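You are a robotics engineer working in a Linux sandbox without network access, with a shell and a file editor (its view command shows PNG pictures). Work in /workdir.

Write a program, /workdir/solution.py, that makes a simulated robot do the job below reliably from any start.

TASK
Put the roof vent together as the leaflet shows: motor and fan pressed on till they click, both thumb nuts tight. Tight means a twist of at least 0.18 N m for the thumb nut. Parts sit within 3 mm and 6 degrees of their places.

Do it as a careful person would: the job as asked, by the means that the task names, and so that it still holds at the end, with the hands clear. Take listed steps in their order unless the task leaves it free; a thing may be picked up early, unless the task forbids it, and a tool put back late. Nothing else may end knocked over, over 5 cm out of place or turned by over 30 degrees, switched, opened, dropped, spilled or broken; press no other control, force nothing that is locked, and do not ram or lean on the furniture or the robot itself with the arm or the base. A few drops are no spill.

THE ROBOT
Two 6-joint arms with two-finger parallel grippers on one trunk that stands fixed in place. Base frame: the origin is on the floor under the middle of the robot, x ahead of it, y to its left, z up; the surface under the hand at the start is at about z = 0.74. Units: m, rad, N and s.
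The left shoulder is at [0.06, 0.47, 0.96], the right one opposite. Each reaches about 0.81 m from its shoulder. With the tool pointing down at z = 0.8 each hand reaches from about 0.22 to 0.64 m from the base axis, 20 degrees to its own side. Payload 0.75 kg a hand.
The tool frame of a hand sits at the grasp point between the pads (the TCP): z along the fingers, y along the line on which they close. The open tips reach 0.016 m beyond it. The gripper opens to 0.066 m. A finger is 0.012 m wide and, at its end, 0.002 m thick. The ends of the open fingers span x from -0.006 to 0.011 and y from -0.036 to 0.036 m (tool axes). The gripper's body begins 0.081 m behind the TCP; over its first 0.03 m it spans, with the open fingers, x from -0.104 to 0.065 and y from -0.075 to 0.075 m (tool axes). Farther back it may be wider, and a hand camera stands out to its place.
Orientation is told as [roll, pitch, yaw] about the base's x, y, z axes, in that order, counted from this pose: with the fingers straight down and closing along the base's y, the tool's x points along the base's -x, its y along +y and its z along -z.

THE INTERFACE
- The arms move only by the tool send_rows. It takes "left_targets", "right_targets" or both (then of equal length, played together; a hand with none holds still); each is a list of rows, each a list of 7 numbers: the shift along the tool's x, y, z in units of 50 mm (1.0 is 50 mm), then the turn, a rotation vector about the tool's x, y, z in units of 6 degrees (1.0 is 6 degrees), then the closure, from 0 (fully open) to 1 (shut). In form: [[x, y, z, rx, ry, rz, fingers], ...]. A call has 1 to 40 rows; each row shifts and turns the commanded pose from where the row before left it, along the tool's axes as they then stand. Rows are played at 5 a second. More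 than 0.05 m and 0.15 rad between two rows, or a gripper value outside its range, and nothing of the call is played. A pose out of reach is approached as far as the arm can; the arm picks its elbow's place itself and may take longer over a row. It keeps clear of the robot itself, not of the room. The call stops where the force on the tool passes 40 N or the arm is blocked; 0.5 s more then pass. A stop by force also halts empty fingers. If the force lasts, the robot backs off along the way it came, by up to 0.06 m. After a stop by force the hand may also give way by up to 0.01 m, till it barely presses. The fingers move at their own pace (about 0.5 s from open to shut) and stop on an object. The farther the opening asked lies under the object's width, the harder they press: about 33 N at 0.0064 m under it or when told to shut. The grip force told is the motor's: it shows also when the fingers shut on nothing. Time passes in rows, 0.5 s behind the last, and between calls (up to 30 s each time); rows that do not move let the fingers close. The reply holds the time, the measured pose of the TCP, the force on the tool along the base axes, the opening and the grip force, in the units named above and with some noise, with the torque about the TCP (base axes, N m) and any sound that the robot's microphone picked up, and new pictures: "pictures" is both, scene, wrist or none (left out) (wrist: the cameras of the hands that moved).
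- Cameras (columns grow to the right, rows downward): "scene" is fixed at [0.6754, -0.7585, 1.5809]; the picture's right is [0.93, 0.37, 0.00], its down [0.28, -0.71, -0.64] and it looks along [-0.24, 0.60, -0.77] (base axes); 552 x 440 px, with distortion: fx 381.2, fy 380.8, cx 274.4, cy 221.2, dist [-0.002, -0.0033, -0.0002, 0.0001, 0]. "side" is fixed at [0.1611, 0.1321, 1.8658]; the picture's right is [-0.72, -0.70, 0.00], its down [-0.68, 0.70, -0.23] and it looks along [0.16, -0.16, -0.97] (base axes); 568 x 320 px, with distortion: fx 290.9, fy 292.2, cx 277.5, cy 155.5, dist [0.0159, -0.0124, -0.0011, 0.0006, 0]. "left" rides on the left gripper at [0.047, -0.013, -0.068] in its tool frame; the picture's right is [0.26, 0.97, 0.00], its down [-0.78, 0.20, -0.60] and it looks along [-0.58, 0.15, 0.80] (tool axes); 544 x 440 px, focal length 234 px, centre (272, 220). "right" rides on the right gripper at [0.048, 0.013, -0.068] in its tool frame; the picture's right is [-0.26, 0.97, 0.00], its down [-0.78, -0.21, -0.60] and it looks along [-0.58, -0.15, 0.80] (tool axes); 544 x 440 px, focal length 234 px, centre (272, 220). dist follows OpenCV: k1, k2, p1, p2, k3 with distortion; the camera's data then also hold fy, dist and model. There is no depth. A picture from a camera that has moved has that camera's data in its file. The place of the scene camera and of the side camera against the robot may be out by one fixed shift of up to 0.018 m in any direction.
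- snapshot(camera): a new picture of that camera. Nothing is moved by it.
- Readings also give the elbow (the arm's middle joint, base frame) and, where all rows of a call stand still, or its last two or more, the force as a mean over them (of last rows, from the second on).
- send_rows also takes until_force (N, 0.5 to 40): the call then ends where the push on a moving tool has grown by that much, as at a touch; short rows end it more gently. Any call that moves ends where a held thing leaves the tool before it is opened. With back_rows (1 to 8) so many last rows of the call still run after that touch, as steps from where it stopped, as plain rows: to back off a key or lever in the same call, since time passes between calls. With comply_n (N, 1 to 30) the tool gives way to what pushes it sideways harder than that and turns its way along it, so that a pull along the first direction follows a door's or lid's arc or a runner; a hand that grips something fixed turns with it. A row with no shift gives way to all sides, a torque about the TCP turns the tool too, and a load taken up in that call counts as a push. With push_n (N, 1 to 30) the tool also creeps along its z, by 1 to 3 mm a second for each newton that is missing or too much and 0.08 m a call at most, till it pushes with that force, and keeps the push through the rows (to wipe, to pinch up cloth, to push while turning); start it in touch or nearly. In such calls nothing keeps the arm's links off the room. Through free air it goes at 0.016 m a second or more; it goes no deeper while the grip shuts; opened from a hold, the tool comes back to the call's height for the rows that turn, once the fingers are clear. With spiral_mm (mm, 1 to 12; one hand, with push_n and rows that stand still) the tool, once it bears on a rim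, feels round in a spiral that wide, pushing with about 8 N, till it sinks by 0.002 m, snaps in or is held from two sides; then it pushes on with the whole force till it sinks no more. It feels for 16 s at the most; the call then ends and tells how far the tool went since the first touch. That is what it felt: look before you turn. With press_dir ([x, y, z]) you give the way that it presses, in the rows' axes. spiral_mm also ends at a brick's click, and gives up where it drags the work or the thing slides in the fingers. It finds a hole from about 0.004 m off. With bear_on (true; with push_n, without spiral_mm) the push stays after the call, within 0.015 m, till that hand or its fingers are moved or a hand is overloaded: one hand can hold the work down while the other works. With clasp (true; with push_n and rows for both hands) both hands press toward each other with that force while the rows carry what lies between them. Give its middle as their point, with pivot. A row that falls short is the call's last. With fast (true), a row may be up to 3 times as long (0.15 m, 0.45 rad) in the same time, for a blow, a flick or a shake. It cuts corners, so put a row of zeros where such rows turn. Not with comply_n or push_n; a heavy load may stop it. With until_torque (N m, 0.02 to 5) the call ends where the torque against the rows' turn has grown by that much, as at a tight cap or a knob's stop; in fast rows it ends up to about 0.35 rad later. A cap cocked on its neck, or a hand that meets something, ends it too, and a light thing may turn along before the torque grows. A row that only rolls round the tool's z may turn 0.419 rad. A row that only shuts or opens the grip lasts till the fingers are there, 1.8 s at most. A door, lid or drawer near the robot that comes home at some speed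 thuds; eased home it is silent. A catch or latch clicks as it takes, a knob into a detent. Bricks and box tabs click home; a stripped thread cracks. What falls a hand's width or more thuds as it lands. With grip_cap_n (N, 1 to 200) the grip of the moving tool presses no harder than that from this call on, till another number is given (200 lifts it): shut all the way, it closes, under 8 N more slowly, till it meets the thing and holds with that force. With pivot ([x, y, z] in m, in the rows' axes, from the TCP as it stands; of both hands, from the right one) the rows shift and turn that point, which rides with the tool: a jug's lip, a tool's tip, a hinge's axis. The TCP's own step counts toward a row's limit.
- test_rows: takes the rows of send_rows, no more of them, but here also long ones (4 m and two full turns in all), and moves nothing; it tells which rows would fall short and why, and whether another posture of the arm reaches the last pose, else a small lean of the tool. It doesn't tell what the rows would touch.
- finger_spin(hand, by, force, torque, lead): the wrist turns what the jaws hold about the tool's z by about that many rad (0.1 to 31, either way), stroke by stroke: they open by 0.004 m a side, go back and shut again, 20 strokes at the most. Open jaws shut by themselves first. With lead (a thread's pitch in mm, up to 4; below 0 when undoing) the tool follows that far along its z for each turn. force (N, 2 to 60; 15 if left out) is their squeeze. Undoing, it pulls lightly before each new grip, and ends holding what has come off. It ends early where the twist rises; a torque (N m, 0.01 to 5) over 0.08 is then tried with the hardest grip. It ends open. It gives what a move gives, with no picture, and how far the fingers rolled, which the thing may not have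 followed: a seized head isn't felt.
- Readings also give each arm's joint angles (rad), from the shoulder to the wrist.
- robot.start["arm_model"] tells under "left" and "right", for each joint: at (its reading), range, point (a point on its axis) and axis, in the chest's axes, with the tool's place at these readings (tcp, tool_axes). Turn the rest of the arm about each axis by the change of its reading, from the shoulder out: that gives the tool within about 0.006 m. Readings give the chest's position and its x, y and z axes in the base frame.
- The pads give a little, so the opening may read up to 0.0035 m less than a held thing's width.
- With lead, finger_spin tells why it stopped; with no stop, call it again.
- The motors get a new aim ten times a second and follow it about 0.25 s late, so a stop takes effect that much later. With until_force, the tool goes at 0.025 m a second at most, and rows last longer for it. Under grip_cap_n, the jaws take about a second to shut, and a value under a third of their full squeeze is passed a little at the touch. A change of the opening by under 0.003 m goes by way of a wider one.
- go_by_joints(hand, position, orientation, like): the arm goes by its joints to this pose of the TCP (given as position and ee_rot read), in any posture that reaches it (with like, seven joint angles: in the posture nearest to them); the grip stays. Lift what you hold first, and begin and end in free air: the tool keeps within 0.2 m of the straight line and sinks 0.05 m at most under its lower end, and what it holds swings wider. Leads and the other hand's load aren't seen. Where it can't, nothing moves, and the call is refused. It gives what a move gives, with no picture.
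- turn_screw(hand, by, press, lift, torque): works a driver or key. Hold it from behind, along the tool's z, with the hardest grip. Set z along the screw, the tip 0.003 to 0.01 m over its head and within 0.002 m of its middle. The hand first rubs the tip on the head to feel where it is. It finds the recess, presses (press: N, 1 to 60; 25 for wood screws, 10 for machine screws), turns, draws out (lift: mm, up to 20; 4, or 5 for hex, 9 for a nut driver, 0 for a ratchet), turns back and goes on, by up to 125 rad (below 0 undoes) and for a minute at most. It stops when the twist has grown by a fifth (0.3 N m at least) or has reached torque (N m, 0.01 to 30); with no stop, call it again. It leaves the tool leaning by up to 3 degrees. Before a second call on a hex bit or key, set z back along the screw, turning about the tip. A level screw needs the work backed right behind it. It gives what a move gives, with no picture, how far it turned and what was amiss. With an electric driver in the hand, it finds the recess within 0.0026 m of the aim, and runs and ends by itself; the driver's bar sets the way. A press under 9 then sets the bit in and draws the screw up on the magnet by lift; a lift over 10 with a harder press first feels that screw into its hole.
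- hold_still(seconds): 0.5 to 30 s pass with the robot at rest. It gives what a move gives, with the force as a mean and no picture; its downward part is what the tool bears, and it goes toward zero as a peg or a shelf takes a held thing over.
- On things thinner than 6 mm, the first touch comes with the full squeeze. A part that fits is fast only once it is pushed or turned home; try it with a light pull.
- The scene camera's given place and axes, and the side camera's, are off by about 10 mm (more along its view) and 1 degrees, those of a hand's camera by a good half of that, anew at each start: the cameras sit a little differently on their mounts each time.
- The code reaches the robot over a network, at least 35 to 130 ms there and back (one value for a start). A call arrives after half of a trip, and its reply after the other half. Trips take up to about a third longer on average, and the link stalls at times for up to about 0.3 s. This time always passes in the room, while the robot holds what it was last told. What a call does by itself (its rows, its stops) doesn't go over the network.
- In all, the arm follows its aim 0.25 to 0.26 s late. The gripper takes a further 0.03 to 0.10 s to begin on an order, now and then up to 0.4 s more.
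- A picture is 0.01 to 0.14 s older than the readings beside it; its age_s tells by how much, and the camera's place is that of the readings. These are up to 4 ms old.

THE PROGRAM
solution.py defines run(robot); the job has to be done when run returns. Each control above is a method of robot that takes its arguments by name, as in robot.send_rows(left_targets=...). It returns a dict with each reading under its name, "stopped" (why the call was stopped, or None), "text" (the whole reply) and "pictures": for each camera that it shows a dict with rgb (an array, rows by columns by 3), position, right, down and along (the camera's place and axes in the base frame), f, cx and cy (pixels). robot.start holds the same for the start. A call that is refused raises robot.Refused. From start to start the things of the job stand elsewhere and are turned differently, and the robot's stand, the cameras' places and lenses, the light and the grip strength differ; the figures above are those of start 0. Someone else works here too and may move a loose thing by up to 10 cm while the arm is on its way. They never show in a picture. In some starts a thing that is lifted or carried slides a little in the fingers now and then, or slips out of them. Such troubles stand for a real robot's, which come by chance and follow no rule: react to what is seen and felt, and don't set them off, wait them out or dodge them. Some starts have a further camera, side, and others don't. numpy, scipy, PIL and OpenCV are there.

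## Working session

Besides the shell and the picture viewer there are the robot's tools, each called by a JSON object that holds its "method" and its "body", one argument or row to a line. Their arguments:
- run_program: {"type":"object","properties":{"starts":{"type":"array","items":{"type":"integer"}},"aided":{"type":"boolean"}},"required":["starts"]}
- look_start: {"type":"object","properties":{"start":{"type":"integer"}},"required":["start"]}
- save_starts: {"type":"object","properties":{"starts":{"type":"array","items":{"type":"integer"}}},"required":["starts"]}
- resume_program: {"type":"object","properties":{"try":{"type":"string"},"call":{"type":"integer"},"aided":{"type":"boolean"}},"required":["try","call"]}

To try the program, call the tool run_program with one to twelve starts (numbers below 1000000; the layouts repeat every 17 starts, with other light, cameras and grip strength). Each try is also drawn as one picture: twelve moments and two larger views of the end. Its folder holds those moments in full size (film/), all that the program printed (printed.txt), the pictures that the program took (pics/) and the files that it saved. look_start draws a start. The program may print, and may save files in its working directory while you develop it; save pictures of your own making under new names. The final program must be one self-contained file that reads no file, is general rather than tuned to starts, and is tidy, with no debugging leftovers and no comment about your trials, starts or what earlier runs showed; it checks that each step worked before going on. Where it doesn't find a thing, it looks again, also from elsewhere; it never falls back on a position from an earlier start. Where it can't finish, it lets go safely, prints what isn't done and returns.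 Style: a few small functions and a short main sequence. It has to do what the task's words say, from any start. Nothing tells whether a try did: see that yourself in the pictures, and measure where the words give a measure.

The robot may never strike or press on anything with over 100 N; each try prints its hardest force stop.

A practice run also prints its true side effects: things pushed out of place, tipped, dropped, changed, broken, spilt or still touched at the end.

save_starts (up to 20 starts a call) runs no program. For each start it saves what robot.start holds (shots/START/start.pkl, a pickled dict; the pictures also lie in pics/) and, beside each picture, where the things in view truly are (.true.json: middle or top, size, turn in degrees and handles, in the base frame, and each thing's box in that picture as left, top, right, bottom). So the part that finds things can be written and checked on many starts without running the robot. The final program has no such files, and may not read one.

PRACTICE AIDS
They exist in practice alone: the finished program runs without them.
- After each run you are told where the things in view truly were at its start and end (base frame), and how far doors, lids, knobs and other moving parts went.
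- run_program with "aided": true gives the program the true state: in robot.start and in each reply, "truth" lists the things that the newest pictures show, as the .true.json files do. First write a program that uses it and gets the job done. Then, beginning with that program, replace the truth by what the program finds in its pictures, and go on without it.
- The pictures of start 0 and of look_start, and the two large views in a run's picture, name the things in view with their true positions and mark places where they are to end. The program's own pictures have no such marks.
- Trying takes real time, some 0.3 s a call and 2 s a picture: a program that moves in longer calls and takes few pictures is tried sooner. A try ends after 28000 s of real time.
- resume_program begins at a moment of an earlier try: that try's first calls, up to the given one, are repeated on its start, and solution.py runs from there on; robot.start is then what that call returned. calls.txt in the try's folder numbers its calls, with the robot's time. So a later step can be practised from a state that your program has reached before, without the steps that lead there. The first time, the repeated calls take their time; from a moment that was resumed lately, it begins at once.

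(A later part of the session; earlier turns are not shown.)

```bash
cd /workdir; cmp solution.py final_058.py && echo same; diff -r src src_058; wc -l solution.py; cat fin.sh
```

```text
same
diff -r src/d_job.py src_058/d_job.py
594c594
<             arm.move(up(HOVER) @ goal())
---
>             arm.move(up(0.022) @ goal())
1401 solution.py
#!/bin/bash
# the final program: no harness, no DEV lines
cd /workdir; cat src/a_model.py src/b_view.py src/c_arm.py src/d_job.py | sed -E "/# DEV$/d" > solution.py; python3 -m py_compile solution.py
```

```bash
cd /workdir; sed -n 1,420p solution.py
```

```text
"""Puts the roof vent together with two arms, guided by the hand cameras."""
import collections
import contextlib
import itertools
import re
import types

import cv2
import numpy as np
from scipy.spatial.transform import Rotation

inv, norm = np.linalg.inv, np.linalg.norm
MM, DEG = 0.001, np.pi / 180
TABLE = 0.74
STUD = 0.082

# Each part is a stack of tubes: (offset, bore, radius, bottom, top) in mm, and the edges that show:
# t and b are the top and bottom rims, i and j those of the bore, s the sides.
TUBES = {
    'base': [(0, 59.7, 100, 0, 6.8, 't'), (0, 59.75, 63.9, 3.5, 35.1, 'tij'), (0, 0, 12, 3.5, 34.5, 't'),
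             (-82, 0, 9.5, 7, 49.8, 'ts'), (82, 0, 9.5, 7, 49.8, 'ts'),
             (-82, 0, 3, 50, 109, 's'), (82, 0, 3, 50, 109, 's')],
    'dome': [(0, 0, 105.9, 0, 12, 'tb'), (0, 0, 45, 12, 28, ''), (0, 0, 13.65, 28, 49, 't'),
             (-82, 0, 3.6, 12, 14.9, 't'), (82, 0, 3.6, 12, 14.9, 't')],
    'screen': [(0, 51.5, 57.1, 0, 3.9, 'tbi'), (0, 12.3, 51.5, 0, 3, ''), (0, 12.3, 16.7, 4, 18, 'tis')],
    'motor': [(0, 12.3, 17.7, 0, 7, 'tbj'), (0, 0, 17.7, 7, 27.2, 'ts'), (0, 0, 16, 27.2, 29.9, 't'),
              (0, 0, 2.4, 30, 41, 's')],
    'fan': [(0, 0, 10.2, 12, 25.5, 'ts')],
    'spacer': [(0, 4, 9.25, 0, 40, 'tibs')],
    'nut': [(0, 2.9, 13.3, 5, 15, 'tib')],
}
# Corners of one fan blade, and of one finger in the tool frame, counted from its pad (mm).
BLADE = np.array([[9.7, -3.9, 0.5], [50.3, -17.2, 1], [53.8, 0, 6.5], [50.3, 17.2, 11.5], [9.7, 3.9, 10]])
FINGER = np.array([[8, 1.9, 16.9], [13.5, 13.7, -10], [8, 0.1, 16.9], [-1.7, 0.1, 16.9], [-18.5, 4.6, -30],
                   [-29, 7.5, -60], [17, 5, -30], [17, 21, -26]])
KNUCKLE = np.array([[16, 5, -24], [16, 19, -24], [25, 7, -42], [26, 25, -42], [25, 8, -55], [21, 35, -58],
                    [-29, 8, -60]])
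# How a part looks from above: colour, at which height, between which radii, and where the table begins (mm).
LOOKS = {'base': ('white', 7, 68, 96, 106), 'dome': ('white', 12, 0, 100, 114), 'screen': ('dark', 3, 18, 53, 62),
         'motor': ('grey', 28, 0, 14, 40), 'fan': ('blue', 8, 0, 25, 60), 'spacer': ('dark', 20, 0, 7, 30),
         'nut': ('dark', 11, 0, 10, 20)}
# The turn after which a part that is not round looks the same again.
PERIOD = {'base': 180 * DEG, 'dome': 180 * DEG, 'fan': 72 * DEG}
# The parts in the leaflet's order, and those that click home.
KINDS = ('base', 'screen', 'motor', 'fan', 'spacer', 'spacer', 'dome', 'nut', 'nut')
CLICKING = ('motor', 'fan')


class Trouble(Exception):
    """A step did not work."""


class Lost(Trouble):
    """A part is not where it was."""

    def __init__(self, part):
        super().__init__('the %s is not where it was' % part.kind)
        self.part = part


# ---------------------------------------------------------------- poses

def pose(position=(0, 0, 0), turn=(0, 0, 0)):
    matrix = np.eye(4)
    matrix[:3, :3] = cv2.Rodrigues(np.array(turn, float))[0]
    matrix[:3, 3] = position
    return matrix


def placed(matrix, position):
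    """The same orientation at another position."""
    return pose(position - matrix[:3, 3]) @ matrix


def turn_of(matrix):
    return Rotation.from_matrix(matrix[:3, :3]).as_rotvec()


def apply(matrix, points):
    return points @ matrix[:3, :3].T + matrix[:3, 3]


def adjoint(matrix):
    """Turns a small shift and turn of a frame into a twist about the origin."""
    axes = matrix[:3, :3]
    return np.block([[axes, np.cross(matrix[:3, 3], axes.T).T], [np.zeros((3, 3)), axes]])


def on_table(xy, yaw=0.0):
    return pose((*xy, TABLE), (0, 0, yaw))


def up(height):
    return pose((0, 0, height))


def yaw_of(matrix):
    return np.arctan2(matrix[1, 0], matrix[0, 0])


def tilt_of(matrix):
    return np.arctan2(norm(matrix[:2, 2]), matrix[2, 2])


def wrapped(angle, period=2 * np.pi):
    return (angle + period / 2) % period - period / 2


def is_near(one, other):
    """Whether two poses differ by little but their heights."""
    return norm((one - other)[:2, 3]) < 0.012 and norm(turn_of(inv(one) @ other)) < 10 * DEG


def gap_to_line(xy, start, end):
    way = end - start
    return norm(xy - start - way * np.clip((xy - start) @ way / (way @ way + 1e-12), 0, 1))


def circle(radius, count):
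    angle = np.linspace(0, 2 * np.pi, count, endpoint=False)
    return np.c_[radius * np.cos(angle), radius * np.sin(angle), np.zeros(count)]


def segment(start, end, count):
    """Points along a straight edge, each with the edge's direction."""
    share = np.linspace(0, 1, count + 2)[1:-1, None]
    return np.c_[start + share * (end - start), np.tile((end - start) / norm(end - start), (count, 1))]


# ---------------------------------------------------------------- what the robot believes

class Belief:
    """The frames of the arms and parts, with one covariance of all their errors."""

    def __init__(self, size):
        self.frames = []
        self.cov = np.eye(6 * size)

    def nudge(self, step):
        for frame in self.frames:
            frame.nudge(step[frame.cols])

    def copy(self):
        return self.cov.copy(), [dict(vars(frame)) for frame in self.frames]

    def restore(self, copy):
        self.cov = copy[0]
        for frame, values in zip(self.frames, copy[1]):
            vars(frame).update(values)


class Frame:
    """A pose that rides on a parent frame and has six uncertain numbers."""

    def __init__(self, belief, parent, local, spread):
        self.belief, self.cols = belief, np.arange(6) + 6 * len(belief.frames)
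        belief.frames.append(self)
        self.reset(parent, local, spread)

    def reset(self, parent, local, spread):
        self.parent, self.local = parent, local
        self.belief.cov[self.cols] = self.belief.cov[:, self.cols] = 0
        self.loosen(spread)

    def loosen(self, spread):
        self.belief.cov[self.cols, self.cols] += np.square(spread)

    def pose(self):
        return self.parent.pose() @ self.local if self.parent else self.local

    def twists(self):
        return adjoint(self.pose())

    def motion(self):
        """How the frame moves with each uncertain number of the belief."""
        motion = self.parent.motion() if self.parent else np.zeros((6, len(self.belief.cov)))
        motion[:, self.cols] = self.twists()
        return motion

    def nudge(self, step):
        self.local = self.local @ pose(step[:3], step[3:])

    def attach(self, parent, spread):
        """Hands the frame over to another parent without moving it."""
        where, change = self.pose(), np.eye(len(self.belief.cov))
        change[self.cols] = inv(adjoint(where)) @ (self.motion() - parent.motion())
        self.belief.cov = change @ self.belief.cov @ change.T
        self.parent, self.local = parent, inv(parent.pose()) @ where
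        self.loosen(spread)


class Hand(Frame):
    """The tool frame of an arm; its uncertain numbers are the offsets of the six joints."""

    def __init__(self, belief, model, chest):
        turning = [0, 1, 3, 4, 5, 6]
        origin = np.array(model['point'][1])
        self.mounting = pose(chest + origin)
        self.axes = [np.array(model['axis'][j]) / norm(model['axis'][j]) for j in turning]
        self.points = np.array(model['point'])[turning] - origin
        self.zero = np.array(model['at'])[turning]
        self.tool = pose(model['tcp'] - origin, turn_of(np.transpose(model['tool_axes'])))
        self.joints, self.offsets, self.opening = self.zero.copy(), np.zeros(6), 0.0
        shoulder = Frame(belief, None, self.mounting, [6 * MM] * 3 + [0.4 * DEG] * 3)
        super().__init__(belief, shoulder, self.tool, [2.5 * DEG] * 6)
        self.fingers = [Finger(self, side) for side in (-1, 1)]

    def chain(self, joints):
        """The tool's pose and the joints' twists in the shoulder's frame."""
        link, twists = np.eye(4), []
        for axis, point, angle in zip(self.axes, self.points, joints - self.zero):
            along = link[:3, :3] @ axis
            twists.append(np.r_[np.cross(apply(link, point), along), along])
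            link = link @ pose(point, axis * angle) @ pose(-point)
        return link @ self.tool, np.transpose(twists)

    def solve(self, goal, joints):
        """The joint angles, near the given ones, that put the tool at a pose in the shoulder's frame."""
        for _ in range(40):
            tool, twists = self.chain(joints)
            miss = inv(tool) @ goal
            miss, moves = np.r_[miss[:3, 3], turn_of(miss)], adjoint(inv(tool)) @ twists
            if norm(miss) < 1e-6:
                break
            step = np.linalg.solve(moves.T @ moves + 1e-6 * np.eye(6), moves.T @ miss)
            joints = joints + step / max(1, np.abs(step).max() / 0.3)
        return joints

    def twists(self):
        return adjoint(self.parent.pose()) @ self.chain(self.joints + self.offsets)[1]

    def nudge(self, step):
        self.offsets = self.offsets + step
        self.local = self.chain(self.joints + self.offsets)[0]


class Finger:
    """One finger of a hand, as its camera sees it."""

    def __init__(self, hand, side):
        self.hand, self.side, self.pose, self.motion = hand, side, hand.pose, hand.motion

    def plates(self):
        return [(piece * MM + [0, self.hand.opening / 2, 0]) * [1, self.side, 1] for piece in (FINGER, KNUCKLE)]

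    def edges(self, eye):
        corner = self.plates()[0]
        return np.vstack([segment(corner[a], corner[b], count) for a, b, count in ((0, 1, 14), (2, 3, 6), (3, 4, 20))])


class Part(Frame):
    """One part of the vent; its frame is in the middle of its underside."""

    def __init__(self, belief, kind):
        super().__init__(belief, None, np.eye(4), [1] * 6)
        self.kind, self.known, self.looks, self.origin, self.seat = kind, False, LOOKS[kind], None, None
        self.wobble = 0.05 * DEG if kind == 'nut' else 0.7 * DEG  # how far one picture may change its tilt in the hand
        self.own, self.fitted = [(*np.multiply(tube[:5], MM), tube[5]) for tube in TUBES[kind]], []

    @property
    def tubes(self):
        return self.own + [(x + dx, bore, radius, bottom + dz, top + dz, shown)
                           for part in self.fitted for dx, _, dz in [part.local[:3, 3]]
                           for x, bore, radius, bottom, top, shown in part.bulk]

    @property
    def bulk(self):
        return self.tubes + [(0, 0, 54 * MM, 0, 12 * MM, '')] * (self.kind == 'fan')

    @property
    def radius(self):
        return max(tube[2] for tube in self.bulk)

    @property
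    def height(self):
        return max(tube[4] for tube in self.bulk)

    @property
    def on_side(self):
        """The part's pose when it lies on its side with its middle over the origin."""
        return pose((self.height / 2, 0, self.radius), (0, -90 * DEG, 0))

    def rims(self, where):
        """Points round the tops and bottoms of the part's tubes if it has that pose."""
        return apply(where, np.vstack([circle(radius, 8 + int(radius / (2 * MM))) + [x, 0, z]
                                       for x, _, radius, *ends, _ in self.bulk for z in ends]))

    @property
    def upright(self):
        return tilt_of(self.pose()) < 4 * DEG

    @property
    def xy(self):
        return self.pose()[:2, 3]

    @property
    def yaw(self):
        return yaw_of(self.pose())

    def gap(self, other, xy):
        """The gap that the other part would have to this one at that place."""
        return norm(self.xy - xy) - self.radius - other.radius

    def stand(self, xy, yaw=None):
        """Takes the part to stand upright on the table near this place."""
        self.reset(None, on_table(xy, self.yaw if yaw is None else yaw),
                   [20 * MM, 20 * MM, 0.1 * MM, 0.05 * DEG, 0.05 * DEG, 10 * DEG])
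        self.known = True

    def lie(self, where):
        """Takes the part to lie or lean in about that pose."""
        self.reset(None, where, [5 * MM] * 3 + [8 * DEG] * 3)
        self.known = True

    def absorb(self, part):
        """From now on the fitted part is seen as a piece of this one."""
        part.known = False
        self.fitted.append(part)
        if part.kind == 'dome':
            self.looks = ('white', part.looks[1] + part.local[2, 3] / MM, *part.looks[2:])

    def plates(self):
        count = 5 if self.kind == 'fan' else 0
        return [apply(pose(turn=(0, 0, 72 * DEG * k)), BLADE * MM) for k in range(count)]

    def edges(self, eye):
        """Points on the edges that may show from the eye, each with the edge's direction."""
        edges = [segment(a, b, 6) for blade in self.plates() for a, b in zip(blade, blade[1:])]
        for x, bore, radius, bottom, top, shown in self.tubes:
            rims = {'t': (radius, top), 'b': (radius, bottom), 'i': (bore, top), 'j': (bore, bottom)}
            for size, z in [rims[key] for key in shown if key in rims]:
                ring = circle(1, int(np.clip(size / MM * 2.5, 12, 120)))
                edges.append(np.c_[size * ring + [x, 0, z], np.cross([0, 0, 1], ring)])
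            away = np.hypot(eye[0] - x, eye[1])
            for side in (-1, 1) if 's' in shown and away > radius else ():
                angle = np.arctan2(eye[1], eye[0] - x) + side * np.arccos(radius / away)
                foot = np.array([x + radius * np.cos(angle), radius * np.sin(angle), bottom])
                edges.append(segment(foot, foot + [0, 0, top - bottom], int((top - bottom) / (3.5 * MM))))
        return np.vstack(edges)

    def hides(self, where, points, eye):
        """Which points lie behind this part if it has that pose, seen from the eye."""
        own, skin = inv(where), 0.1 * MM
        points = apply(own, points)
        ray, hidden = apply(own, eye) - points, np.zeros(len(points), bool)
        for x, bore, radius, bottom, top, _ in self.tubes:
            ends = (np.array([[bottom + skin], [top - skin]]) - points[:, 2]) / (ray[:, 2] + 1e-12)
            first, last = np.clip(np.sort(ends, axis=0), 0, 1)
            start, way = points[:, :2] - [x, 0], ray[:, :2]
            nearest = np.clip(-(start * way).sum(1) / ((way * way).sum(1) + 1e-12), first, last)
            at_first, at_last, at_nearest = (norm(start + way * t[:, None], axis=1) for t in (first, last, nearest))
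            hidden |= (last > first) & (at_nearest < radius - skin) & (np.maximum(at_first, at_last) > bore + skin)
        return hidden


# ---------------------------------------------------------------- seeing

# How well a pose suits a picture: as a mean over the edges in sight, and as their sum beyond chance.
Sighting = collections.namedtuple('Sighting', 'pose score evidence')
# The farthest that an outline is shifted over a picture, in pixels.
BORDER = 80


class View:
    """One picture of a hand camera, and the fitting of the belief to it."""

    def __init__(self, shot, camera, parts):
        self.camera, self.fingers, self.parts = camera, camera.parent.fingers, parts
        self.focus, self.centre = shot['f'], np.array([shot['cx'], shot['cy']]) - 0.5
        rgb = cv2.GaussianBlur(np.asarray(shot['rgb'], np.float32), (0, 0), 0.7) + 1
        self.size = np.array(rgb.shape[1::-1])
        greenness = rgb[..., 1] / np.sqrt(rgb[..., 0] * rgb[..., 2])
        green = (greenness > 1.18) & (rgb[..., 1] > rgb[..., 2]) & (rgb[..., 1] > 40)
        self.rgb = rgb * 90 / (np.median(rgb[green][:, 1]) if green.mean() > 0.01 else 90)
        self.table = np.median(self.rgb[green], axis=0) if green.mean() > 0.01 else np.array([66, 90, 66])
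        across, down = (cv2.Sobel(self.rgb, -1, *order) / 8 for order in ((1, 0), (0, 1)))
        slopes = np.array([np.minimum(norm(across * np.cos(a) + down * np.sin(a), axis=2), 12) / 12
                           for a in np.arange(8) * np.pi / 8], np.float32)
        self.slopes = np.array([np.pad(cv2.GaussianBlur(cv2.dilate(slope, np.ones((3, 3))), (0, 0), 1.2), BORDER)
                                for slope in slopes - 0.7 * np.roll(slopes, 4, axis=0)])

    def keep(self):
        """Makes the view last when the hand moves on, with the edges of the fingers and known parts taken out."""
        slopes = self.slopes[:, BORDER:-BORDER, BORDER:-BORDER]
        slopes[:, self.cover(self.fingers)] = 0
        for part in [part for part in self.parts if part.known]:
            _, pixels, normals = self.outline(part, part.pose())
            for (u, v), k in zip(np.int32(pixels + 0.5), self.bins(normals)):
                slopes[np.arange(k - 1, k + 2) % 8, v - 3:v + 4, u - 3:u + 4] = 0
        self.camera, self.fingers = types.SimpleNamespace(pose=self.camera.pose().copy), []
        return self

    @staticmethod
    def bins(normals):
        return np.int32(np.round(np.arctan2(normals[:, 1], normals[:, 0]) * 8 / np.pi)) % 8

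    def project(self, points):
        points = apply(inv(self.camera.pose()), points)
        return points[:, :2] / np.maximum(points[:, 2:], 0.005) * self.focus + self.centre

    def cover(self, frames):
        """The pixels that fingers or fan blades cover."""
        mask = np.zeros(self.size[::-1], np.uint8)
        for frame in frames:
            for plate in frame.plates():
                corners = self.project(apply(frame.pose(), plate))
                cv2.fillConvexPoly(mask, cv2.convexHull(np.int32(np.round(corners))), 1)
        return cv2.dilate(mask, np.ones((7, 7))) > 0

    def outline(self, thing, where):
        """The edge points that are in sight if the thing has that pose, their pixels and the edges' normals."""
        eye = self.camera.pose()[:3, 3]
        edges = thing.edges(apply(inv(where), eye))
        points = apply(where, edges[:, :3])
        pixels = self.project(points)
        along = self.project(points + edges[:, 3:] @ where[:3, :3].T * 1e-4) - pixels
        normals = np.c_[-along[:, 1], along[:, 0]] / (norm(along, axis=1)[:, None] + 1e-12)
        seen = ((pixels > 4) & (pixels < self.size - 5)).all(axis=1)
        if thing in self.parts:
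            others = [part for part in self.parts if part.known and part is not thing]
```

```bash
cd /workdir; ./fin.sh; diff solution.py final_058.py; awk 'length>120' solution.py; grep -n "HOVER" solution.py; sed -n 800,1401p solution.py | head -330
```

```text
1337c1337
<             arm.move(up(HOVER) @ goal())
---
>             arm.move(up(0.022) @ goal())
987:HOVER, OVER = 0.035, 0.008
1008:    def grasps(self, arm, part, where, lean, hover=HOVER):
1024:    def plan(self, part, start, ends, hover=HOVER, most=132, turn=None):
1090:        arm.move(up(HOVER) @ goal())
1112:        self.carry(arm, part, up(HOVER + 0.015) @ goal())
1114:        arm.move(up(HOVER) @ goal())
1261:            return self.plan(part, at, [seat], MOUTH[part.kind] - SEAT[part.kind] + HOVER, most, turn)
1337:            arm.move(up(HOVER) @ goal())
            if end[2, 3] < floor - 5 * MM:
                arm.move(up(floor - end[2, 3]) @ end)
        arm.move(goal)

    def carry(self, arm, part, goal):
        """Takes the hand with the part to the goal, in steps no higher than the things on the way demand."""
        way, body = arm.way(goal), np.vstack([HULL, part.rims(part.local)])
        least = [tool[2, 3] + (self.ground(points, 0.02, part) - points[:, 2]).max() + GAP
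                 for tool in way for points in [apply(tool, body)]]
        levels = np.r_[way[0][2, 3], np.maximum(least[:-1], least[1:]), goal[2, 3]]
        level, *levels = np.minimum(np.maximum.accumulate(levels), np.maximum.accumulate(levels[::-1])[::-1])
        for tool, wanted in () if is_near(way[0], goal) else zip(way, levels):
            if abs(wanted - level) > 5 * MM:
                arm.move(up(level - tool[2, 3]) @ tool, 0.12)
                arm.move(up(wanted - tool[2, 3]) @ tool, 0.12)
                level = wanted
        arm.move(goal, 0.12)

    def view(self, arm):
        arm.hand.loosen([0.02 * DEG + arm.doubt * 0.5 * DEG] * 6)
        arm.camera.loosen(arm.doubt * np.array([MM] * 3 + [0.2 * DEG] * 3))
        return View(arm.snapshot(), arm.camera, self.parts)

    def look(self, arm, xy, distance, twist=0.0, lean=0.0):
        """A view with that place on the table in the middle of the picture's free half."""
        sight = apply(arm.camera.local, distance * np.array([0, -0.39, 0.92]))
        for lean in lean + np.arange(0, 60, 5) * DEG:
            goal = arm.tool(np.array([*xy, TABLE]), lean, twist=twist) @ pose(-sight)
            if arm.stretch(goal) < 0.98:
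                break
        self.travel(arm, goal)
        return self.view(arm)

    def check(self, arm, *things):
        """Corrects the belief from a picture of these parts; those that stand have to be near their places."""
        view, sightings = self.view(arm), {}
        for thing in things:
            held = thing.parent is arm.hand
            seen, score, _ = view.search_hand(thing) if held else view.search(thing, thing.pose(), 22, 10 * DEG)
            change = inv(thing.pose()) @ seen
            if score > (0.36 if norm(change[:3, 3]) < 2 * MM else 0.48):
                usual = [0.5 * MM] * 3 + [thing.wobble] * 3 if held else [0.5 * MM, 0.5 * MM, 0, 0, 0, 0.3 * DEG]
                thing.loosen(np.maximum(usual, np.abs(np.r_[change[:3, 3], turn_of(change)])))
                sightings[thing] = seen
            elif not held:
                raise Lost(thing)
        if sightings:
            view.fit(sightings)

    def candidates(self, view, part):
        """Where the view may show this part standing on the table: (merit, pose, kind)."""
        spots = [spot for spot in view.spots(part)[:5] if spot[2] > 0.35]
        found = [(view.search(part, on_table(spot[:2], part.yaw), 10), spot[2]) for spot in spots]
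        return [(seen.score + 0.2 * colour, seen.pose, part.kind) for seen, colour in found if seen.score > 0.62]

    def lock_on(self, view, least=0.72):
        """Fits the belief to the base and the fingers in this view; that is undone unless the base then suits well."""
        base = self.base
        tries = [view.search(base, on_table(spot[:2], base.yaw), 10) for spot in view.spots(base)[:4]]
        tries += [view.search(base, base.pose(), 40, 15 * DEG)] if base.known else []
        for seen in sorted(tries, key=lambda seen: -seen.evidence)[:2]:
            before = self.belief.copy()
            if not base.known:
                base.stand(seen.pose[:2, 3], yaw_of(seen.pose))
            view.fit({base: seen.pose, **view.find_fingers(3)})
            if view.match(base, base.pose(), 1).score > least:
                return True
            self.belief.restore(before)
        return False

    def calibrate(self, arm):
        """Learns where the arm and its camera truly are from its fingers and from several views of the base."""
        places, misses = ((0.5, 0.05), (0.45, 0.2), (0.45, -0.1), (0.35, 0.05), (0.6, 0.05), (0.5, -0.25)), 0
        xy = self.base.xy if self.base.known else places[0]
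        view = self.look(arm, xy, 0.38, lean=15 * DEG)
        view.fit(view.find_fingers(45))
        while not self.lock_on(view):
            misses += 1
            if misses > 2 * len(places):
                raise Trouble('the base is not to be seen')
            view = self.look(arm, places[misses % len(places)], 0.38, misses * 5 * DEG * arm.sign, 15 * DEG)
        for distance, twist, lean in 2 * ((0.33, 0, 10), (0.27, 45, 10), (0.27, -40, 20), (0.24, 10, 0), (0.3, 80, 30)):
            if self.lock_on(self.look(arm, self.base.xy, distance, twist * DEG * arm.sign, lean * DEG)):
                arm.doubt *= 0.3
            if arm.doubt < 0.005:
                break

    def room(self, xy, part):
        """The gap that the part would have to its neighbours at that place."""
        return min([1] + [other.gap(part, xy) for other in self.parts if other.known and other is not part])

    def is_free(self, xy, part):
        """Whether no other part on the table takes up that place."""
        return all(norm(other.xy - xy) > max(0.85 * (other.radius + part.radius), 0.024)
                   for other in self.parts if other.known and other.parent is None and other is not part)

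    def adopt(self, found):
        """Takes the missing parts to stand at the best of the candidates."""
        for merit, seen, kind in sorted(found, key=lambda candidate: -candidate[0]):
            part = next((part for part in self.missing() if part.kind == kind), None)
            if part and self.is_free(seen[:2, 3], part):
                part.stand(seen[:2, 3], part.yaw + wrapped(yaw_of(seen) - part.yaw, PERIOD.get(kind, DEG)))

    def sweep(self):
        """Views all over the table, each time with the hands turned another way."""
        twist = next(self.twists)
        return (self.look(arm, (x, y * arm.sign), 0.36, twist * DEG, lean * DEG)
                for arm in self.arms[::-1] for x, y, lean in SWEEP)

    def survey(self):
        """Finds all parts that stand on the table."""
        found = []
        for _ in range(3):
            for view in self.sweep():
                for part in {part.kind: part for part in self.missing()}.values():
                    found += self.candidates(view, part)
            self.adopt(found)
            if not self.missing():
                return
        raise Trouble('not to be seen: ' + ', '.join(part.kind for part in self.missing()))

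    def is_seated(self, view, part, xy):
        """Whether the view shows that the part, let fall at xy, has dropped onto its seat."""
        near = part.seat is not None and norm((self.base.pose() @ part.seat)[:2, 3] - xy) < 0.04
        if not near or not self.lock_on(view, 0.55):
            return False
        seen = view.search(part, self.base.pose() @ part.seat, 1)
        if seen.score > 0.65:
            self.seat(part, yaw_of(seen.pose))
        return part.known

    def seat(self, part, yaw):
        """Takes the part to rest on its seat, turned by that angle."""
        part.reset(self.base, pose(part.seat[:3, 3], (0, 0, yaw - self.base.yaw)), [MM] * 3 + [0.5 * DEG] * 3)
        part.known = True

    def locate(self, part, xy):
        """Looks round a place from several sides for the part, standing or fallen; tells whether it is there."""
        arm, views = self.arms[int(xy[1] < 0)], []
        for twist in (0, 55, -55):
            view = self.look(arm, xy, 0.32 + 0.6 * part.radius, twist * DEG, 10 * DEG)
            self.adopt([candidate for candidate in self.candidates(view, part) if candidate[0] > 0.82])
            if part.known or self.is_seated(view, part, xy):
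                return True
            views.append(view.keep())
        poses = [(hunt(views, part, xy, self.ground(xy, part.radius + 0.02)[0]), 0)]
        poses += [(hunt_on_side(views, part, xy), 0.06)] if part.kind in ('motor', 'spacer') else []
        where, _ = max(poses, key=lambda one: mean_score(views, part, one[0]) + one[1])
        return mean_score(views, part, where) > 0.47 and where[0, 3] < FARTHEST and self.confirm(arm, part, where)

    def confirm(self, arm, part, where):
        """Whether closer looks also show the fallen part in that pose."""
        part.lie(where)
        try:
            for twist in (35, -35):
                self.look(arm, part.xy, 0.25 + part.radius, twist * DEG)
                self.check(arm, part)
        except Lost:
            part.known = False
            return False
        if part.upright and part.pose()[2, 3] < TABLE + 3 * MM:
            part.stand(part.xy)
        return True

    def find(self, part):
        """Looks for a part that has been moved or has fallen: at its last place, then at near spots of its colour."""
        part.known, last = False, part.xy
        if self.locate(part, last):
            return
        spots = np.vstack([view.spots(part) for view in self.sweep()])
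        spots = sorted(spots, key=lambda spot: 1.2 * norm(spot[:2] - last) - spot[2])
        spots = [spot[:2] for spot in spots if self.is_free(spot[:2], part)]
        spots = [xy for k, xy in enumerate(spots) if all(norm(xy - better) > 0.04 for better in spots[:k])]
        if not any(self.locate(part, xy) for xy in spots[:4]):
            raise Lost(part)


# ---------------------------------------------------------------- the job

SITE = np.array([0.345, 0.0])
# For each part (mm): how high above its underside it is gripped, how wide it is there and how far the hand opens;
# how high above the table it meets its post or stud, and how high it comes to rest.
SIZES = {'base': (45, 18.4, 40, 0, 0), 'screen': (13.5, 32.8, 55, 34.5, 9), 'motor': (17, 35, 57, 35, 27),
         'fan': (20, 20.4, 42, 68, 57.5), 'spacer': (26, 18, 40, 109, 50), 'dome': (39, 27.2, 49, 97, 80),
         'nut': (11, 26.3, 39, 109, 101)}
GRIP, WIDTH, OPEN, MOUTH, SEAT = ({kind: sizes[k] * MM for kind, sizes in SIZES.items()} for k in range(5))
# How high above its goal the hand begins its short steps, and how far past a seat it may feel.
HOVER, OVER = 0.035, 0.008
# The twist that is aimed at and the least that will do (N m), how far the wrist turns each way, and the thread.
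FIRM, TIGHT, STROKE = 0.27, 0.21, 2.75
PITCH, NUT_HOME = 1 * MM, 95 * MM


class Job(Scene):
    """The handling of the parts."""

    def __init__(self, robot):
        super().__init__(robot)
        self.site, self.tight = SITE, []

    def obstacles(self, part, point):
        """Points on the rims and sides of all but the part, or pillar, that is gripped at that point."""
        points = np.vstack([apply(other.pose(), circle(radius, 8 + int(radius / (2 * MM))) + [x, 0, z])
                            for other in self.parts if other.known and (other is self.base or other is not part)
                            for x, _, radius, _, top, _ in other.bulk for z in np.arange(top, 0, -0.03)
                            if radius > 0.02 or norm((apply(other.pose(), np.array([x, 0, 0])) - point)[:2]) > 5 * MM])
        return points[points[:, 2] > point[2] - 7 * MM]

    def grasps(self, arm, part, where, lean, hover=HOVER):
        """The poses of the tool for holding the part when it has that pose, those with most room first."""
        point, swings = apply(where, np.array([0, 0, GRIP[part.kind]])), np.arange(-90, 91, 15) * DEG
        toward = np.arctan2(where[1, 2], where[0, 2])
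        if tilt_of(where) > 10 * DEG:
            swings = wrapped(toward - arm.heading(point) + np.arange(0, 360, 15) * DEG)
        tip = pose(point, tilt_of(where) * np.array([-np.sin(toward), np.cos(toward), 0])) @ pose(-point)
        goals = [tip @ arm.tool(point, lean, swing) @ pose(-PAD) for swing in sorted(swings, key=abs)]
        goals = [up(4 * MM * norm(goal[:2, 2])) @ goal for goal in goals
                 if abs(goal[2, 1]) < 0.25 and goal[2, 2] < -0.5]
        goals = [goal for goal in goals if max(arm.stretch(goal), arm.stretch(up(hover) @ goal)) <= 1
                 and apply(goal, HULL)[:, 2].min() > TABLE + 3 * MM]
        obstacles = self.obstacles(part, point) if goals else None
        gaps = [min(clearance(apply(inv(goal), obstacles), OPEN[part.kind]), 12 * MM) for goal in goals]
        return [goals[k] for k in np.argsort(np.negative(gaps), kind='stable') if gaps[k] > 3 * MM]

    def plan(self, part, start, ends, hover=HOVER, most=132, turn=None):
        """An arm that can hold the part, with one grip, in the start's pose and in one of the ends', leaning little.

        With turn, the part is to be turned by that much or half a turn more. Returns the arm, its poses and the end."""
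        leans = np.arange(-most, most + 1, 4) * DEG
        for lean in sorted(leans, key=lambda lean: abs(abs(lean - DEG) - tilt_of(ends[0]))):
            for arm in sorted(self.arms, key=lambda arm: norm((start + ends[0])[:3, 3] - 2 * arm.shoulder)):
                firsts = [first for first in self.grasps(arm, part, start, lean) if first[2, 2] < -0.7]
                for end in ends:
                    for last in self.grasps(arm, part, end, lean, hover) if firsts else ():
                        suited = [first for first in firsts
                                  if turn is None or abs(wrapped(yaw_of(last @ inv(first)) - turn, np.pi)) < 8 * DEG]
                        while suited and not arm.can_take(suited[0]):
                            firsts = [first for first in firsts if first is not suited[0]]
                            suited.pop(0)
                        if suited and arm.can_take(last):
                            return arm, suited[0], last, end
        return None

    def descend(self, arm, goal, point, things, depth=0.0):
        """Lowers that point of the tool in short steps, guided by pictures, to the goal and as much deeper.

        Stopped well short of that depth, it feels round for a way on. Returns how far below the goal it got."""
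        next_look, wiggles, pushes, heard = np.inf, [2.5 * MM, 3.5 * MM], [], len(arm.sounds)
        for _ in range(70):
            height = (apply(arm.hand.pose(), point) - apply(goal(), point))[2]
            pushes.append(arm.push)
            stopped = arm.push > np.median(pushes[:9]) + 5.5
            if stopped and wiggles and OVER - depth < height - 3.5 * MM < 0 and not arm.sounds[heard:]:
                arm.wiggle(wiggles.pop(0))
                continue
            if height + depth < 1.5 * MM or stopped or arm.sounds[heard:]:
                break
            if 6 * MM < height < next_look:
                next_look = 0.6 * height
                self.check(arm, *things)
            if things[0].kind == 'fan' and height < -2.5 * MM and arm.cap == HARD:
                arm.grip(0, SOFT)
            arm.steer(goal(), point, min(3 * MM, height + depth))
        return -height

    def close_on(self, arm, part, goal):
        """Lowers the open hand round the part and shuts it."""
        seen_as = part if part.known else self.base
        self.descend(arm, goal, PAD, [seen_as])
        self.check(arm, seen_as)
        for count in range(8):
            miss = apply(inv(arm.hand.pose()) @ goal(), PAD) - PAD
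            if (np.abs(miss) < np.array([1.5, 2.5, 2.5]) * MM * (1 + count / 7)).all():
                break
            arm.steer(goal(), PAD, np.clip(miss[2], -3 * MM, 3 * MM))
        else:
            raise Trouble('the hand did not get round the ' + part.kind)
        arm.grip(0)
        if abs(arm.hand.opening - WIDTH[part.kind]) > 2.5 * MM:
            raise Trouble('the hand missed the ' + part.kind)

    def pick(self, arm, part, tool):
        """Grips the part where the tool at that pose holds it, and with the tool turned so."""
        def goal():
            return placed(tool, apply(part.pose(), point)) @ pose(-PAD)

        point = apply(inv(part.pose()) @ tool, PAD)
        arm.closure = 1 - OPEN[part.kind] / 0.066
        self.travel(arm, up(0.06) @ goal())
        self.check(arm, part if part.known else self.base)
        arm.move(up(HOVER) @ goal())
        self.close_on(arm, part, goal)

    def lift(self, arm, part, tool):
        """Picks the part up and looks how it lies in the hand."""
        self.pick(arm, part, tool)
        if part.parent is None:
            part.origin = part.pose()
        part.attach(arm.hand, [MM] * 3 + [2 * part.wobble] * 3)
        self.check(arm, part)
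        arm.rise(GAP)

    def release(self, arm, part):
        arm.play([up(4 * MM) @ arm.aim])
        arm.grip(OPEN[part.kind])
        arm.rise(0.045)

    def lower(self, arm, part, target, others, depth):
        """Brings the held part over its target and lowers it; returns how deep it got."""
        def goal():
            return target() @ inv(part.local)

        self.carry(arm, part, up(HOVER + 0.015) @ goal())
        self.check(arm, part, *others)
        arm.move(up(HOVER) @ goal())
        return self.descend(arm, goal, part.local[:3, 3], [part, *others], depth)

    def put_down(self, arm, part, place):
        self.carry(arm, part, up(GAP) @ place @ inv(part.local))
        self.descend(arm, lambda: place @ inv(part.local), part.local[:3, 3], [part], OVER)
        if tilt_of(place) < DEG:
            part.stand(part.xy)
        else:
            part.lie(part.pose())
        self.release(arm, part)

    def attempt(self, step, part):
        """Does a step with a part; after trouble it lets go, finds the part anew and tries again."""
        for tries_left in range(5, -1, -1):
            try:
```

```bash
cd /workdir; sed -n 1130,1401p solution.py
```

```text
                for lost in self.missing():
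                    self.find(lost)
                return step(part)
            except (Trouble, self.robot.Refused) as trouble:
                print('Trouble with the %s: %s' % (part.kind, trouble))
                self.let_go()
                if not tries_left:
                    raise
                lost = trouble.part if isinstance(trouble, Lost) else part
                (lost.parent or lost).known = False

    def let_go(self):
        """Puts back what is held, opens the hands and takes them up, clear of the parts."""
        for arm in self.arms:
            for part in [part for part in self.parts if part.known and part.parent is arm.hand]:
                with contextlib.suppress(Trouble):
                    if arm.hand.opening > WIDTH[part.kind] / 2:
                        self.put_down(arm, part, part.origin)
                part.stand(part.xy)
                part.known = False
            if arm.closure == 1:
                arm.grip(arm.hand.opening + 0.013)
            with contextlib.suppress(Trouble):
                if arm.hand.pose()[2, 3] < TABLE + 0.2:
                    arm.rise(0.06)

    # ---- making room

    def off_the_way(self, part, xy):
        """The gap that the part would have at that place to the base on its way to the site."""
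        return gap_to_line(xy, self.base.xy, self.site) - part.radius - self.base.radius

    def plan_shift(self, part, suits=lambda end: True, rest=on_table):
        """Like plan, for the way to a free place that suits, near the arms and out of the base's way."""
        def room(xy):
            return min(self.room(xy, part), self.off_the_way(part, xy) - 0.02, 2 * (xy[0] - part.radius - 0.25), 0.06)

        spots = [np.array([x, y]) for x in np.arange(0.29, 0.56, 0.02) for y in np.arange(-0.56, 0.57, 0.02)]
        spots = [xy for xy in spots if room(xy) > 0.02]
        spots.sort(key=lambda xy: norm(xy - part.xy) + xy[0] - 5 * room(xy))
        ends = list(itertools.islice(filter(suits, map(rest, spots)), 30))
        return ends and self.plan(part, part.pose(), ends)

    def plan_laying(self, part):
        """Like plan, for the way of a part on its side to a place and direction in which it can be stood up."""
        return tilt_of(part.pose()) > 60 * DEG and self.plan_shift(
            part, lambda end: self.plan(part, end, [on_table(end[:2, 3])]),
            lambda xy: on_table(xy, -120 * DEG * np.sign(xy[1])) @ part.on_side)

    def transfer(self, part, plan):
        if not plan:
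            raise Trouble('there is no way to move the ' + part.kind)
        arm, first, last, end = plan
        self.lift(arm, part, first)
        self.put_down(arm, part, end @ pose(turn=(0, 0, yaw_of(inv(end) @ last @ part.local))))

    def shift(self, part, plan=None):
        """Stands the part at a better place; if need be, it is first laid there, or a neighbour is moved away."""
        for _ in range(4):
            plan = plan or self.plan_shift(part)
            if plan:
                return self.transfer(part, plan)
            laying = self.plan_laying(part)
            near = [other for other in self.parts[1:]
                    if other.known and other is not part and part.gap(other, other.xy) < 0.06]
            if laying or not near:
                self.transfer(part, laying)
            else:
                other = min(near, key=lambda other: part.gap(other, other.xy))
                self.transfer(other, self.plan_shift(other, lambda end: part.gap(other, end[:2, 3]) > 0.1))
        raise Trouble('the %s could not be stood up' % part.kind)

    def stud(self, side):
        return apply(self.base.pose(), np.array([side * STUD, 0, 0]))

    def base_is_handy(self):
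        """Whether the base stands crosswise, so that both arms reach all of it and one can stand over each stud."""
        def reaching(side, lean):
            return sum(arm.stretch(arm.tool(self.stud(side) + [0, 0, 0.17], lean * DEG)) < 0.99 for arm in self.arms)

        return (abs(np.cos(self.base.yaw)) < 0.6 and reaching(0, 3) == 2
                and all(reaching(side, 0) and reaching(side, 26) == 2 for side in (-1, 1)))

    def drag(self, base):
        """Slides the pillar that is farther from its place at the site some way toward it."""
        left = 1 if np.sin(base.yaw) > 0 else -1
        ways = {side: np.r_[SITE + [0, STUD * side * left], TABLE] - self.stud(side) for side in (-1, 1)}
        for side in sorted(ways, key=lambda side: -norm(ways[side])):
            way = ways[side] * min(1, 0.1 / norm(ways[side]))
            # Near its start, the end of a slide would be blocked by the pillar itself.
            end = self.stud(side) + way * (norm(way) > 0.045)
            plan = self.plan(base, pose(self.stud(side)), [pose(end)], hover=0)
            if plan:
                break
        else:
            raise Trouble('there is no way to move the base')
        arm, first, *_ = plan
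        self.pick(arm, base, first)
        here = arm.hand.pose()
        swing = arm.heading(here[:3, 3] + way) - arm.heading(here[:3, 3])
        arm.move(placed(pose(turn=(0, 0, swing)) @ here, here[:3, 3] + way), 0.05)
        arm.play([arm.aim] * 4)
        arm.grip(OPEN['base'])
        arm.rise(0.09)
        self.find(base)

    def bring_base(self):
        """Clears a way for the base and slides it, by one pillar and the other, to where both arms reach it."""
        for _ in range(16):
            self.site = self.base.xy if self.base_is_handy() else SITE
            for part in sorted(self.parts[1:], key=lambda part: -norm(part.xy - self.base.xy)):
                if part.known and (self.off_the_way(part, part.xy) < 0.025 or part.xy[0] < 0.26):
                    self.attempt(self.shift, part)
            if self.base_is_handy():
                return
            self.attempt(self.drag, self.base)
        raise Trouble('the base would not come within reach')

    # ---- putting together

    def side_for(self, part):
        """Where on the base the part goes: 0 is the post; of a pair, the left one takes the left stud."""
        for twin in self.parts:
            if twin.kind == part.kind and twin is not part:
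                away = -twin.local[0, 3] if twin in self.base.fitted else np.sin(self.base.yaw) * (part.xy - twin.xy)[1]
                return 1 if away > 0 else -1
        return 0

    def plan_fit(self, part, side):
        """Like plan, for the way to the part's seat; if that spares much leaning, the part is first moved."""
        def way_from(at, most, turn=None):
            return self.plan(part, at, [seat], MOUTH[part.kind] - SEAT[part.kind] + HOVER, most, turn)

        seat = pose(self.stud(side) + [0, 0, SEAT[part.kind]])
        for _ in range(3):
            turn = self.base.yaw - part.yaw if part.kind == 'dome' else None
            for now, later in ((24, 8), (36, 32)):
                plan = part.upright and way_from(part.pose(), now, turn)
                if plan:
                    return plan
                plan = self.plan_shift(part, lambda end: way_from(pose((0.02, 0, 0)) @ end, later))
                if plan:
                    break
            self.shift(part, plan)
        raise Trouble('the %s cannot be brought to its place' % part.kind)

    def fit(self, part):
        if part.parent is not self.base or part.kind in CLICKING:
            self.put_on(part)
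        self.base.absorb(part)

    def put_on(self, part):
        """Puts the part on its post or stud, feels that it is seated, and presses it home if it is to click."""
        base, kind, side = self.base, part.kind, self.side_for(part)
        mouth, seat = MOUTH[kind], SEAT[kind]
        if kind != 'nut' and norm(base.xy - self.site) > 0.03:
            self.bring_base()
        arm, first, last, _ = self.plan_fit(part, side)
        local = inv(first) @ part.pose()
        yaw = yaw_of(inv(base.pose()) @ last @ local)
        yaw -= wrapped(yaw, np.pi) * (kind == 'dome')
        part.seat = pose((side * STUD, 0, seat), (0, 0, yaw))
        self.travel(arm, base.pose() @ pose((side * STUD, 0, mouth + 0.02), (0, 0, yaw)) @ inv(local))
        self.check(arm, base)
        self.lift(arm, part, part.pose() @ inv(local))
        heard = len(arm.sounds)
        for count in range(4):
            aside = 0.8 * MM * np.sqrt(count) * np.array([np.cos(2.4 * count), np.sin(2.4 * count)])
            place = pose((side * STUD + aside[0], aside[1], mouth), (0, 0, yaw))
            depth = self.lower(arm, part, lambda: base.pose() @ place, [base] * (kind != 'dome'), mouth - seat + OVER)
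            if 'snap' in arm.sounds[heard:] or abs(mouth - depth - seat) < 4 * MM:
                break
            arm.grip(0)
            arm.rise(max(depth, 0) + 0.025)
        else:
            raise Trouble('the %s would not go on' % kind)
        self.seat(part, part.yaw)
        if kind in CLICKING:
            self.click(arm, part, heard)
        self.release(arm, part)
        if arm.sounds[heard:][-1:] == ['pop']:
            raise Trouble('the %s came loose again' % kind)

    def click(self, arm, part, heard):
        """Presses the held part, harder each time, until it clicks."""
        for force in range(4, 25, 4):
            if arm.sounds[heard:][-1:] == ['snap']:
                return
            arm.grip(0)
            arm.press(force)
        raise Trouble('the %s did not click' % part.kind)

    def tighten(self, nut):
        """Runs the nut down stroke by stroke until it holds against the twist asked, also from a fresh grip."""
        def goal():
            return placed(tool, nut.pose()[:3, 3] + [0, 0, GRIP['nut']]) @ pose(-PAD)

        arm = min(self.arms, key=lambda arm: norm(nut.pose()[:3, 3] - arm.shoulder))
        tool = arm.tool(nut.pose()[:3, 3])
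        tool = tool @ pose(turn=(0, 0, -STROKE - arm.spin * arm.joints_for(tool)[5]))
        self.pick(arm, nut, goal())
        twists = [self.stroke(arm, nut, 0)]
        while len(twists) < 2 or min(twists[-2:]) < TIGHT:
            if len(twists) > 13 or nut.local[2, 3] < NUT_HOME - 3 * MM:
                raise Trouble('a nut does not get tight')
            self.release(arm, nut)
            self.base.loosen([2 * MM, 2 * MM, 0, 0, 0, 1.5 * DEG])
            arm.move(up(HOVER) @ goal())
            self.close_on(arm, nut, goal)
            twists.append(self.stroke(arm, nut, twists[-1]))
        self.release(arm, nut)
        if nut.local[2, 3] < NUT_HOME + 2.5 * MM and 'crack' not in arm.sounds:
            self.tight.append(nut)

    def stroke(self, arm, nut, before):
        """Turns the held nut till it is firm or the wrist is at its end; returns the twist that it bore."""
        strains, careful = [], 4 * (before > 0.09)
        arm.bear()
        while len(strains) < 20 and abs(arm.hand.opening - WIDTH['nut']) < 2.5 * MM:
            start = arm.spin * arm.hand.joints[5]
            free_run = (nut.local[2, 3] - NUT_HOME - 0.4 * MM) / PITCH * 2 * np.pi
            if start > STROKE - 0.05:
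                break
            if careful or free_run < 0.25:
                arm.roll(min(3 * DEG if careful else 12 * DEG, STROKE - start), 0.06)
                careful = max(careful - 1, 0)
            elif arm.roll(min(1.9, free_run, STROKE - start), 0.07, until_torque=0.15):
                arm.idle.append(arm.twist)
            else:
                careful = 8
            nut.local = up(-PITCH * (arm.spin * arm.hand.joints[5] - start) / (2 * np.pi)) @ nut.local
            strain = arm.twist - np.median(arm.idle or [0.15])
            if strain > FIRM:
                return strain
            if strain > 0.09:
                strains, careful = strains + [strain], 4
        return np.percentile(strains or [0], 75)

    # ---- beginning and end

    def get_ready(self):
        """Finds all parts and brings the base to where it can be worked on."""
        for arm in self.arms:
            arm.jump(arm.rest)
        for arm in self.arms:
            self.calibrate(arm)
        self.survey()
        self.bring_base()

    def withdraw(self):
        with contextlib.suppress(Trouble, self.robot.Refused):
            self.let_go()
            for arm in self.arms:
                self.travel(arm, arm.rest)

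    def left_to_do(self):
        return (['fit the ' + part.kind for part in self.parts[1:] if part not in self.base.fitted]
                + ['tighten a nut' for part in self.parts if part.kind == 'nut' and part not in self.tight])


def run(robot):
    job = Job(robot)
    try:
        job.get_ready()
        for part in job.parts[1:]:
            job.attempt(job.fit, part)
        for nut in job.parts[-2:]:
            job.attempt(job.tighten, nut)
    except (Trouble, robot.Refused) as trouble:
        print('Stopped:', trouble)
    job.withdraw()
    print('Not done: ' + ', '.join(job.left_to_do()) if job.left_to_do() else 'The vent is put together.')
```

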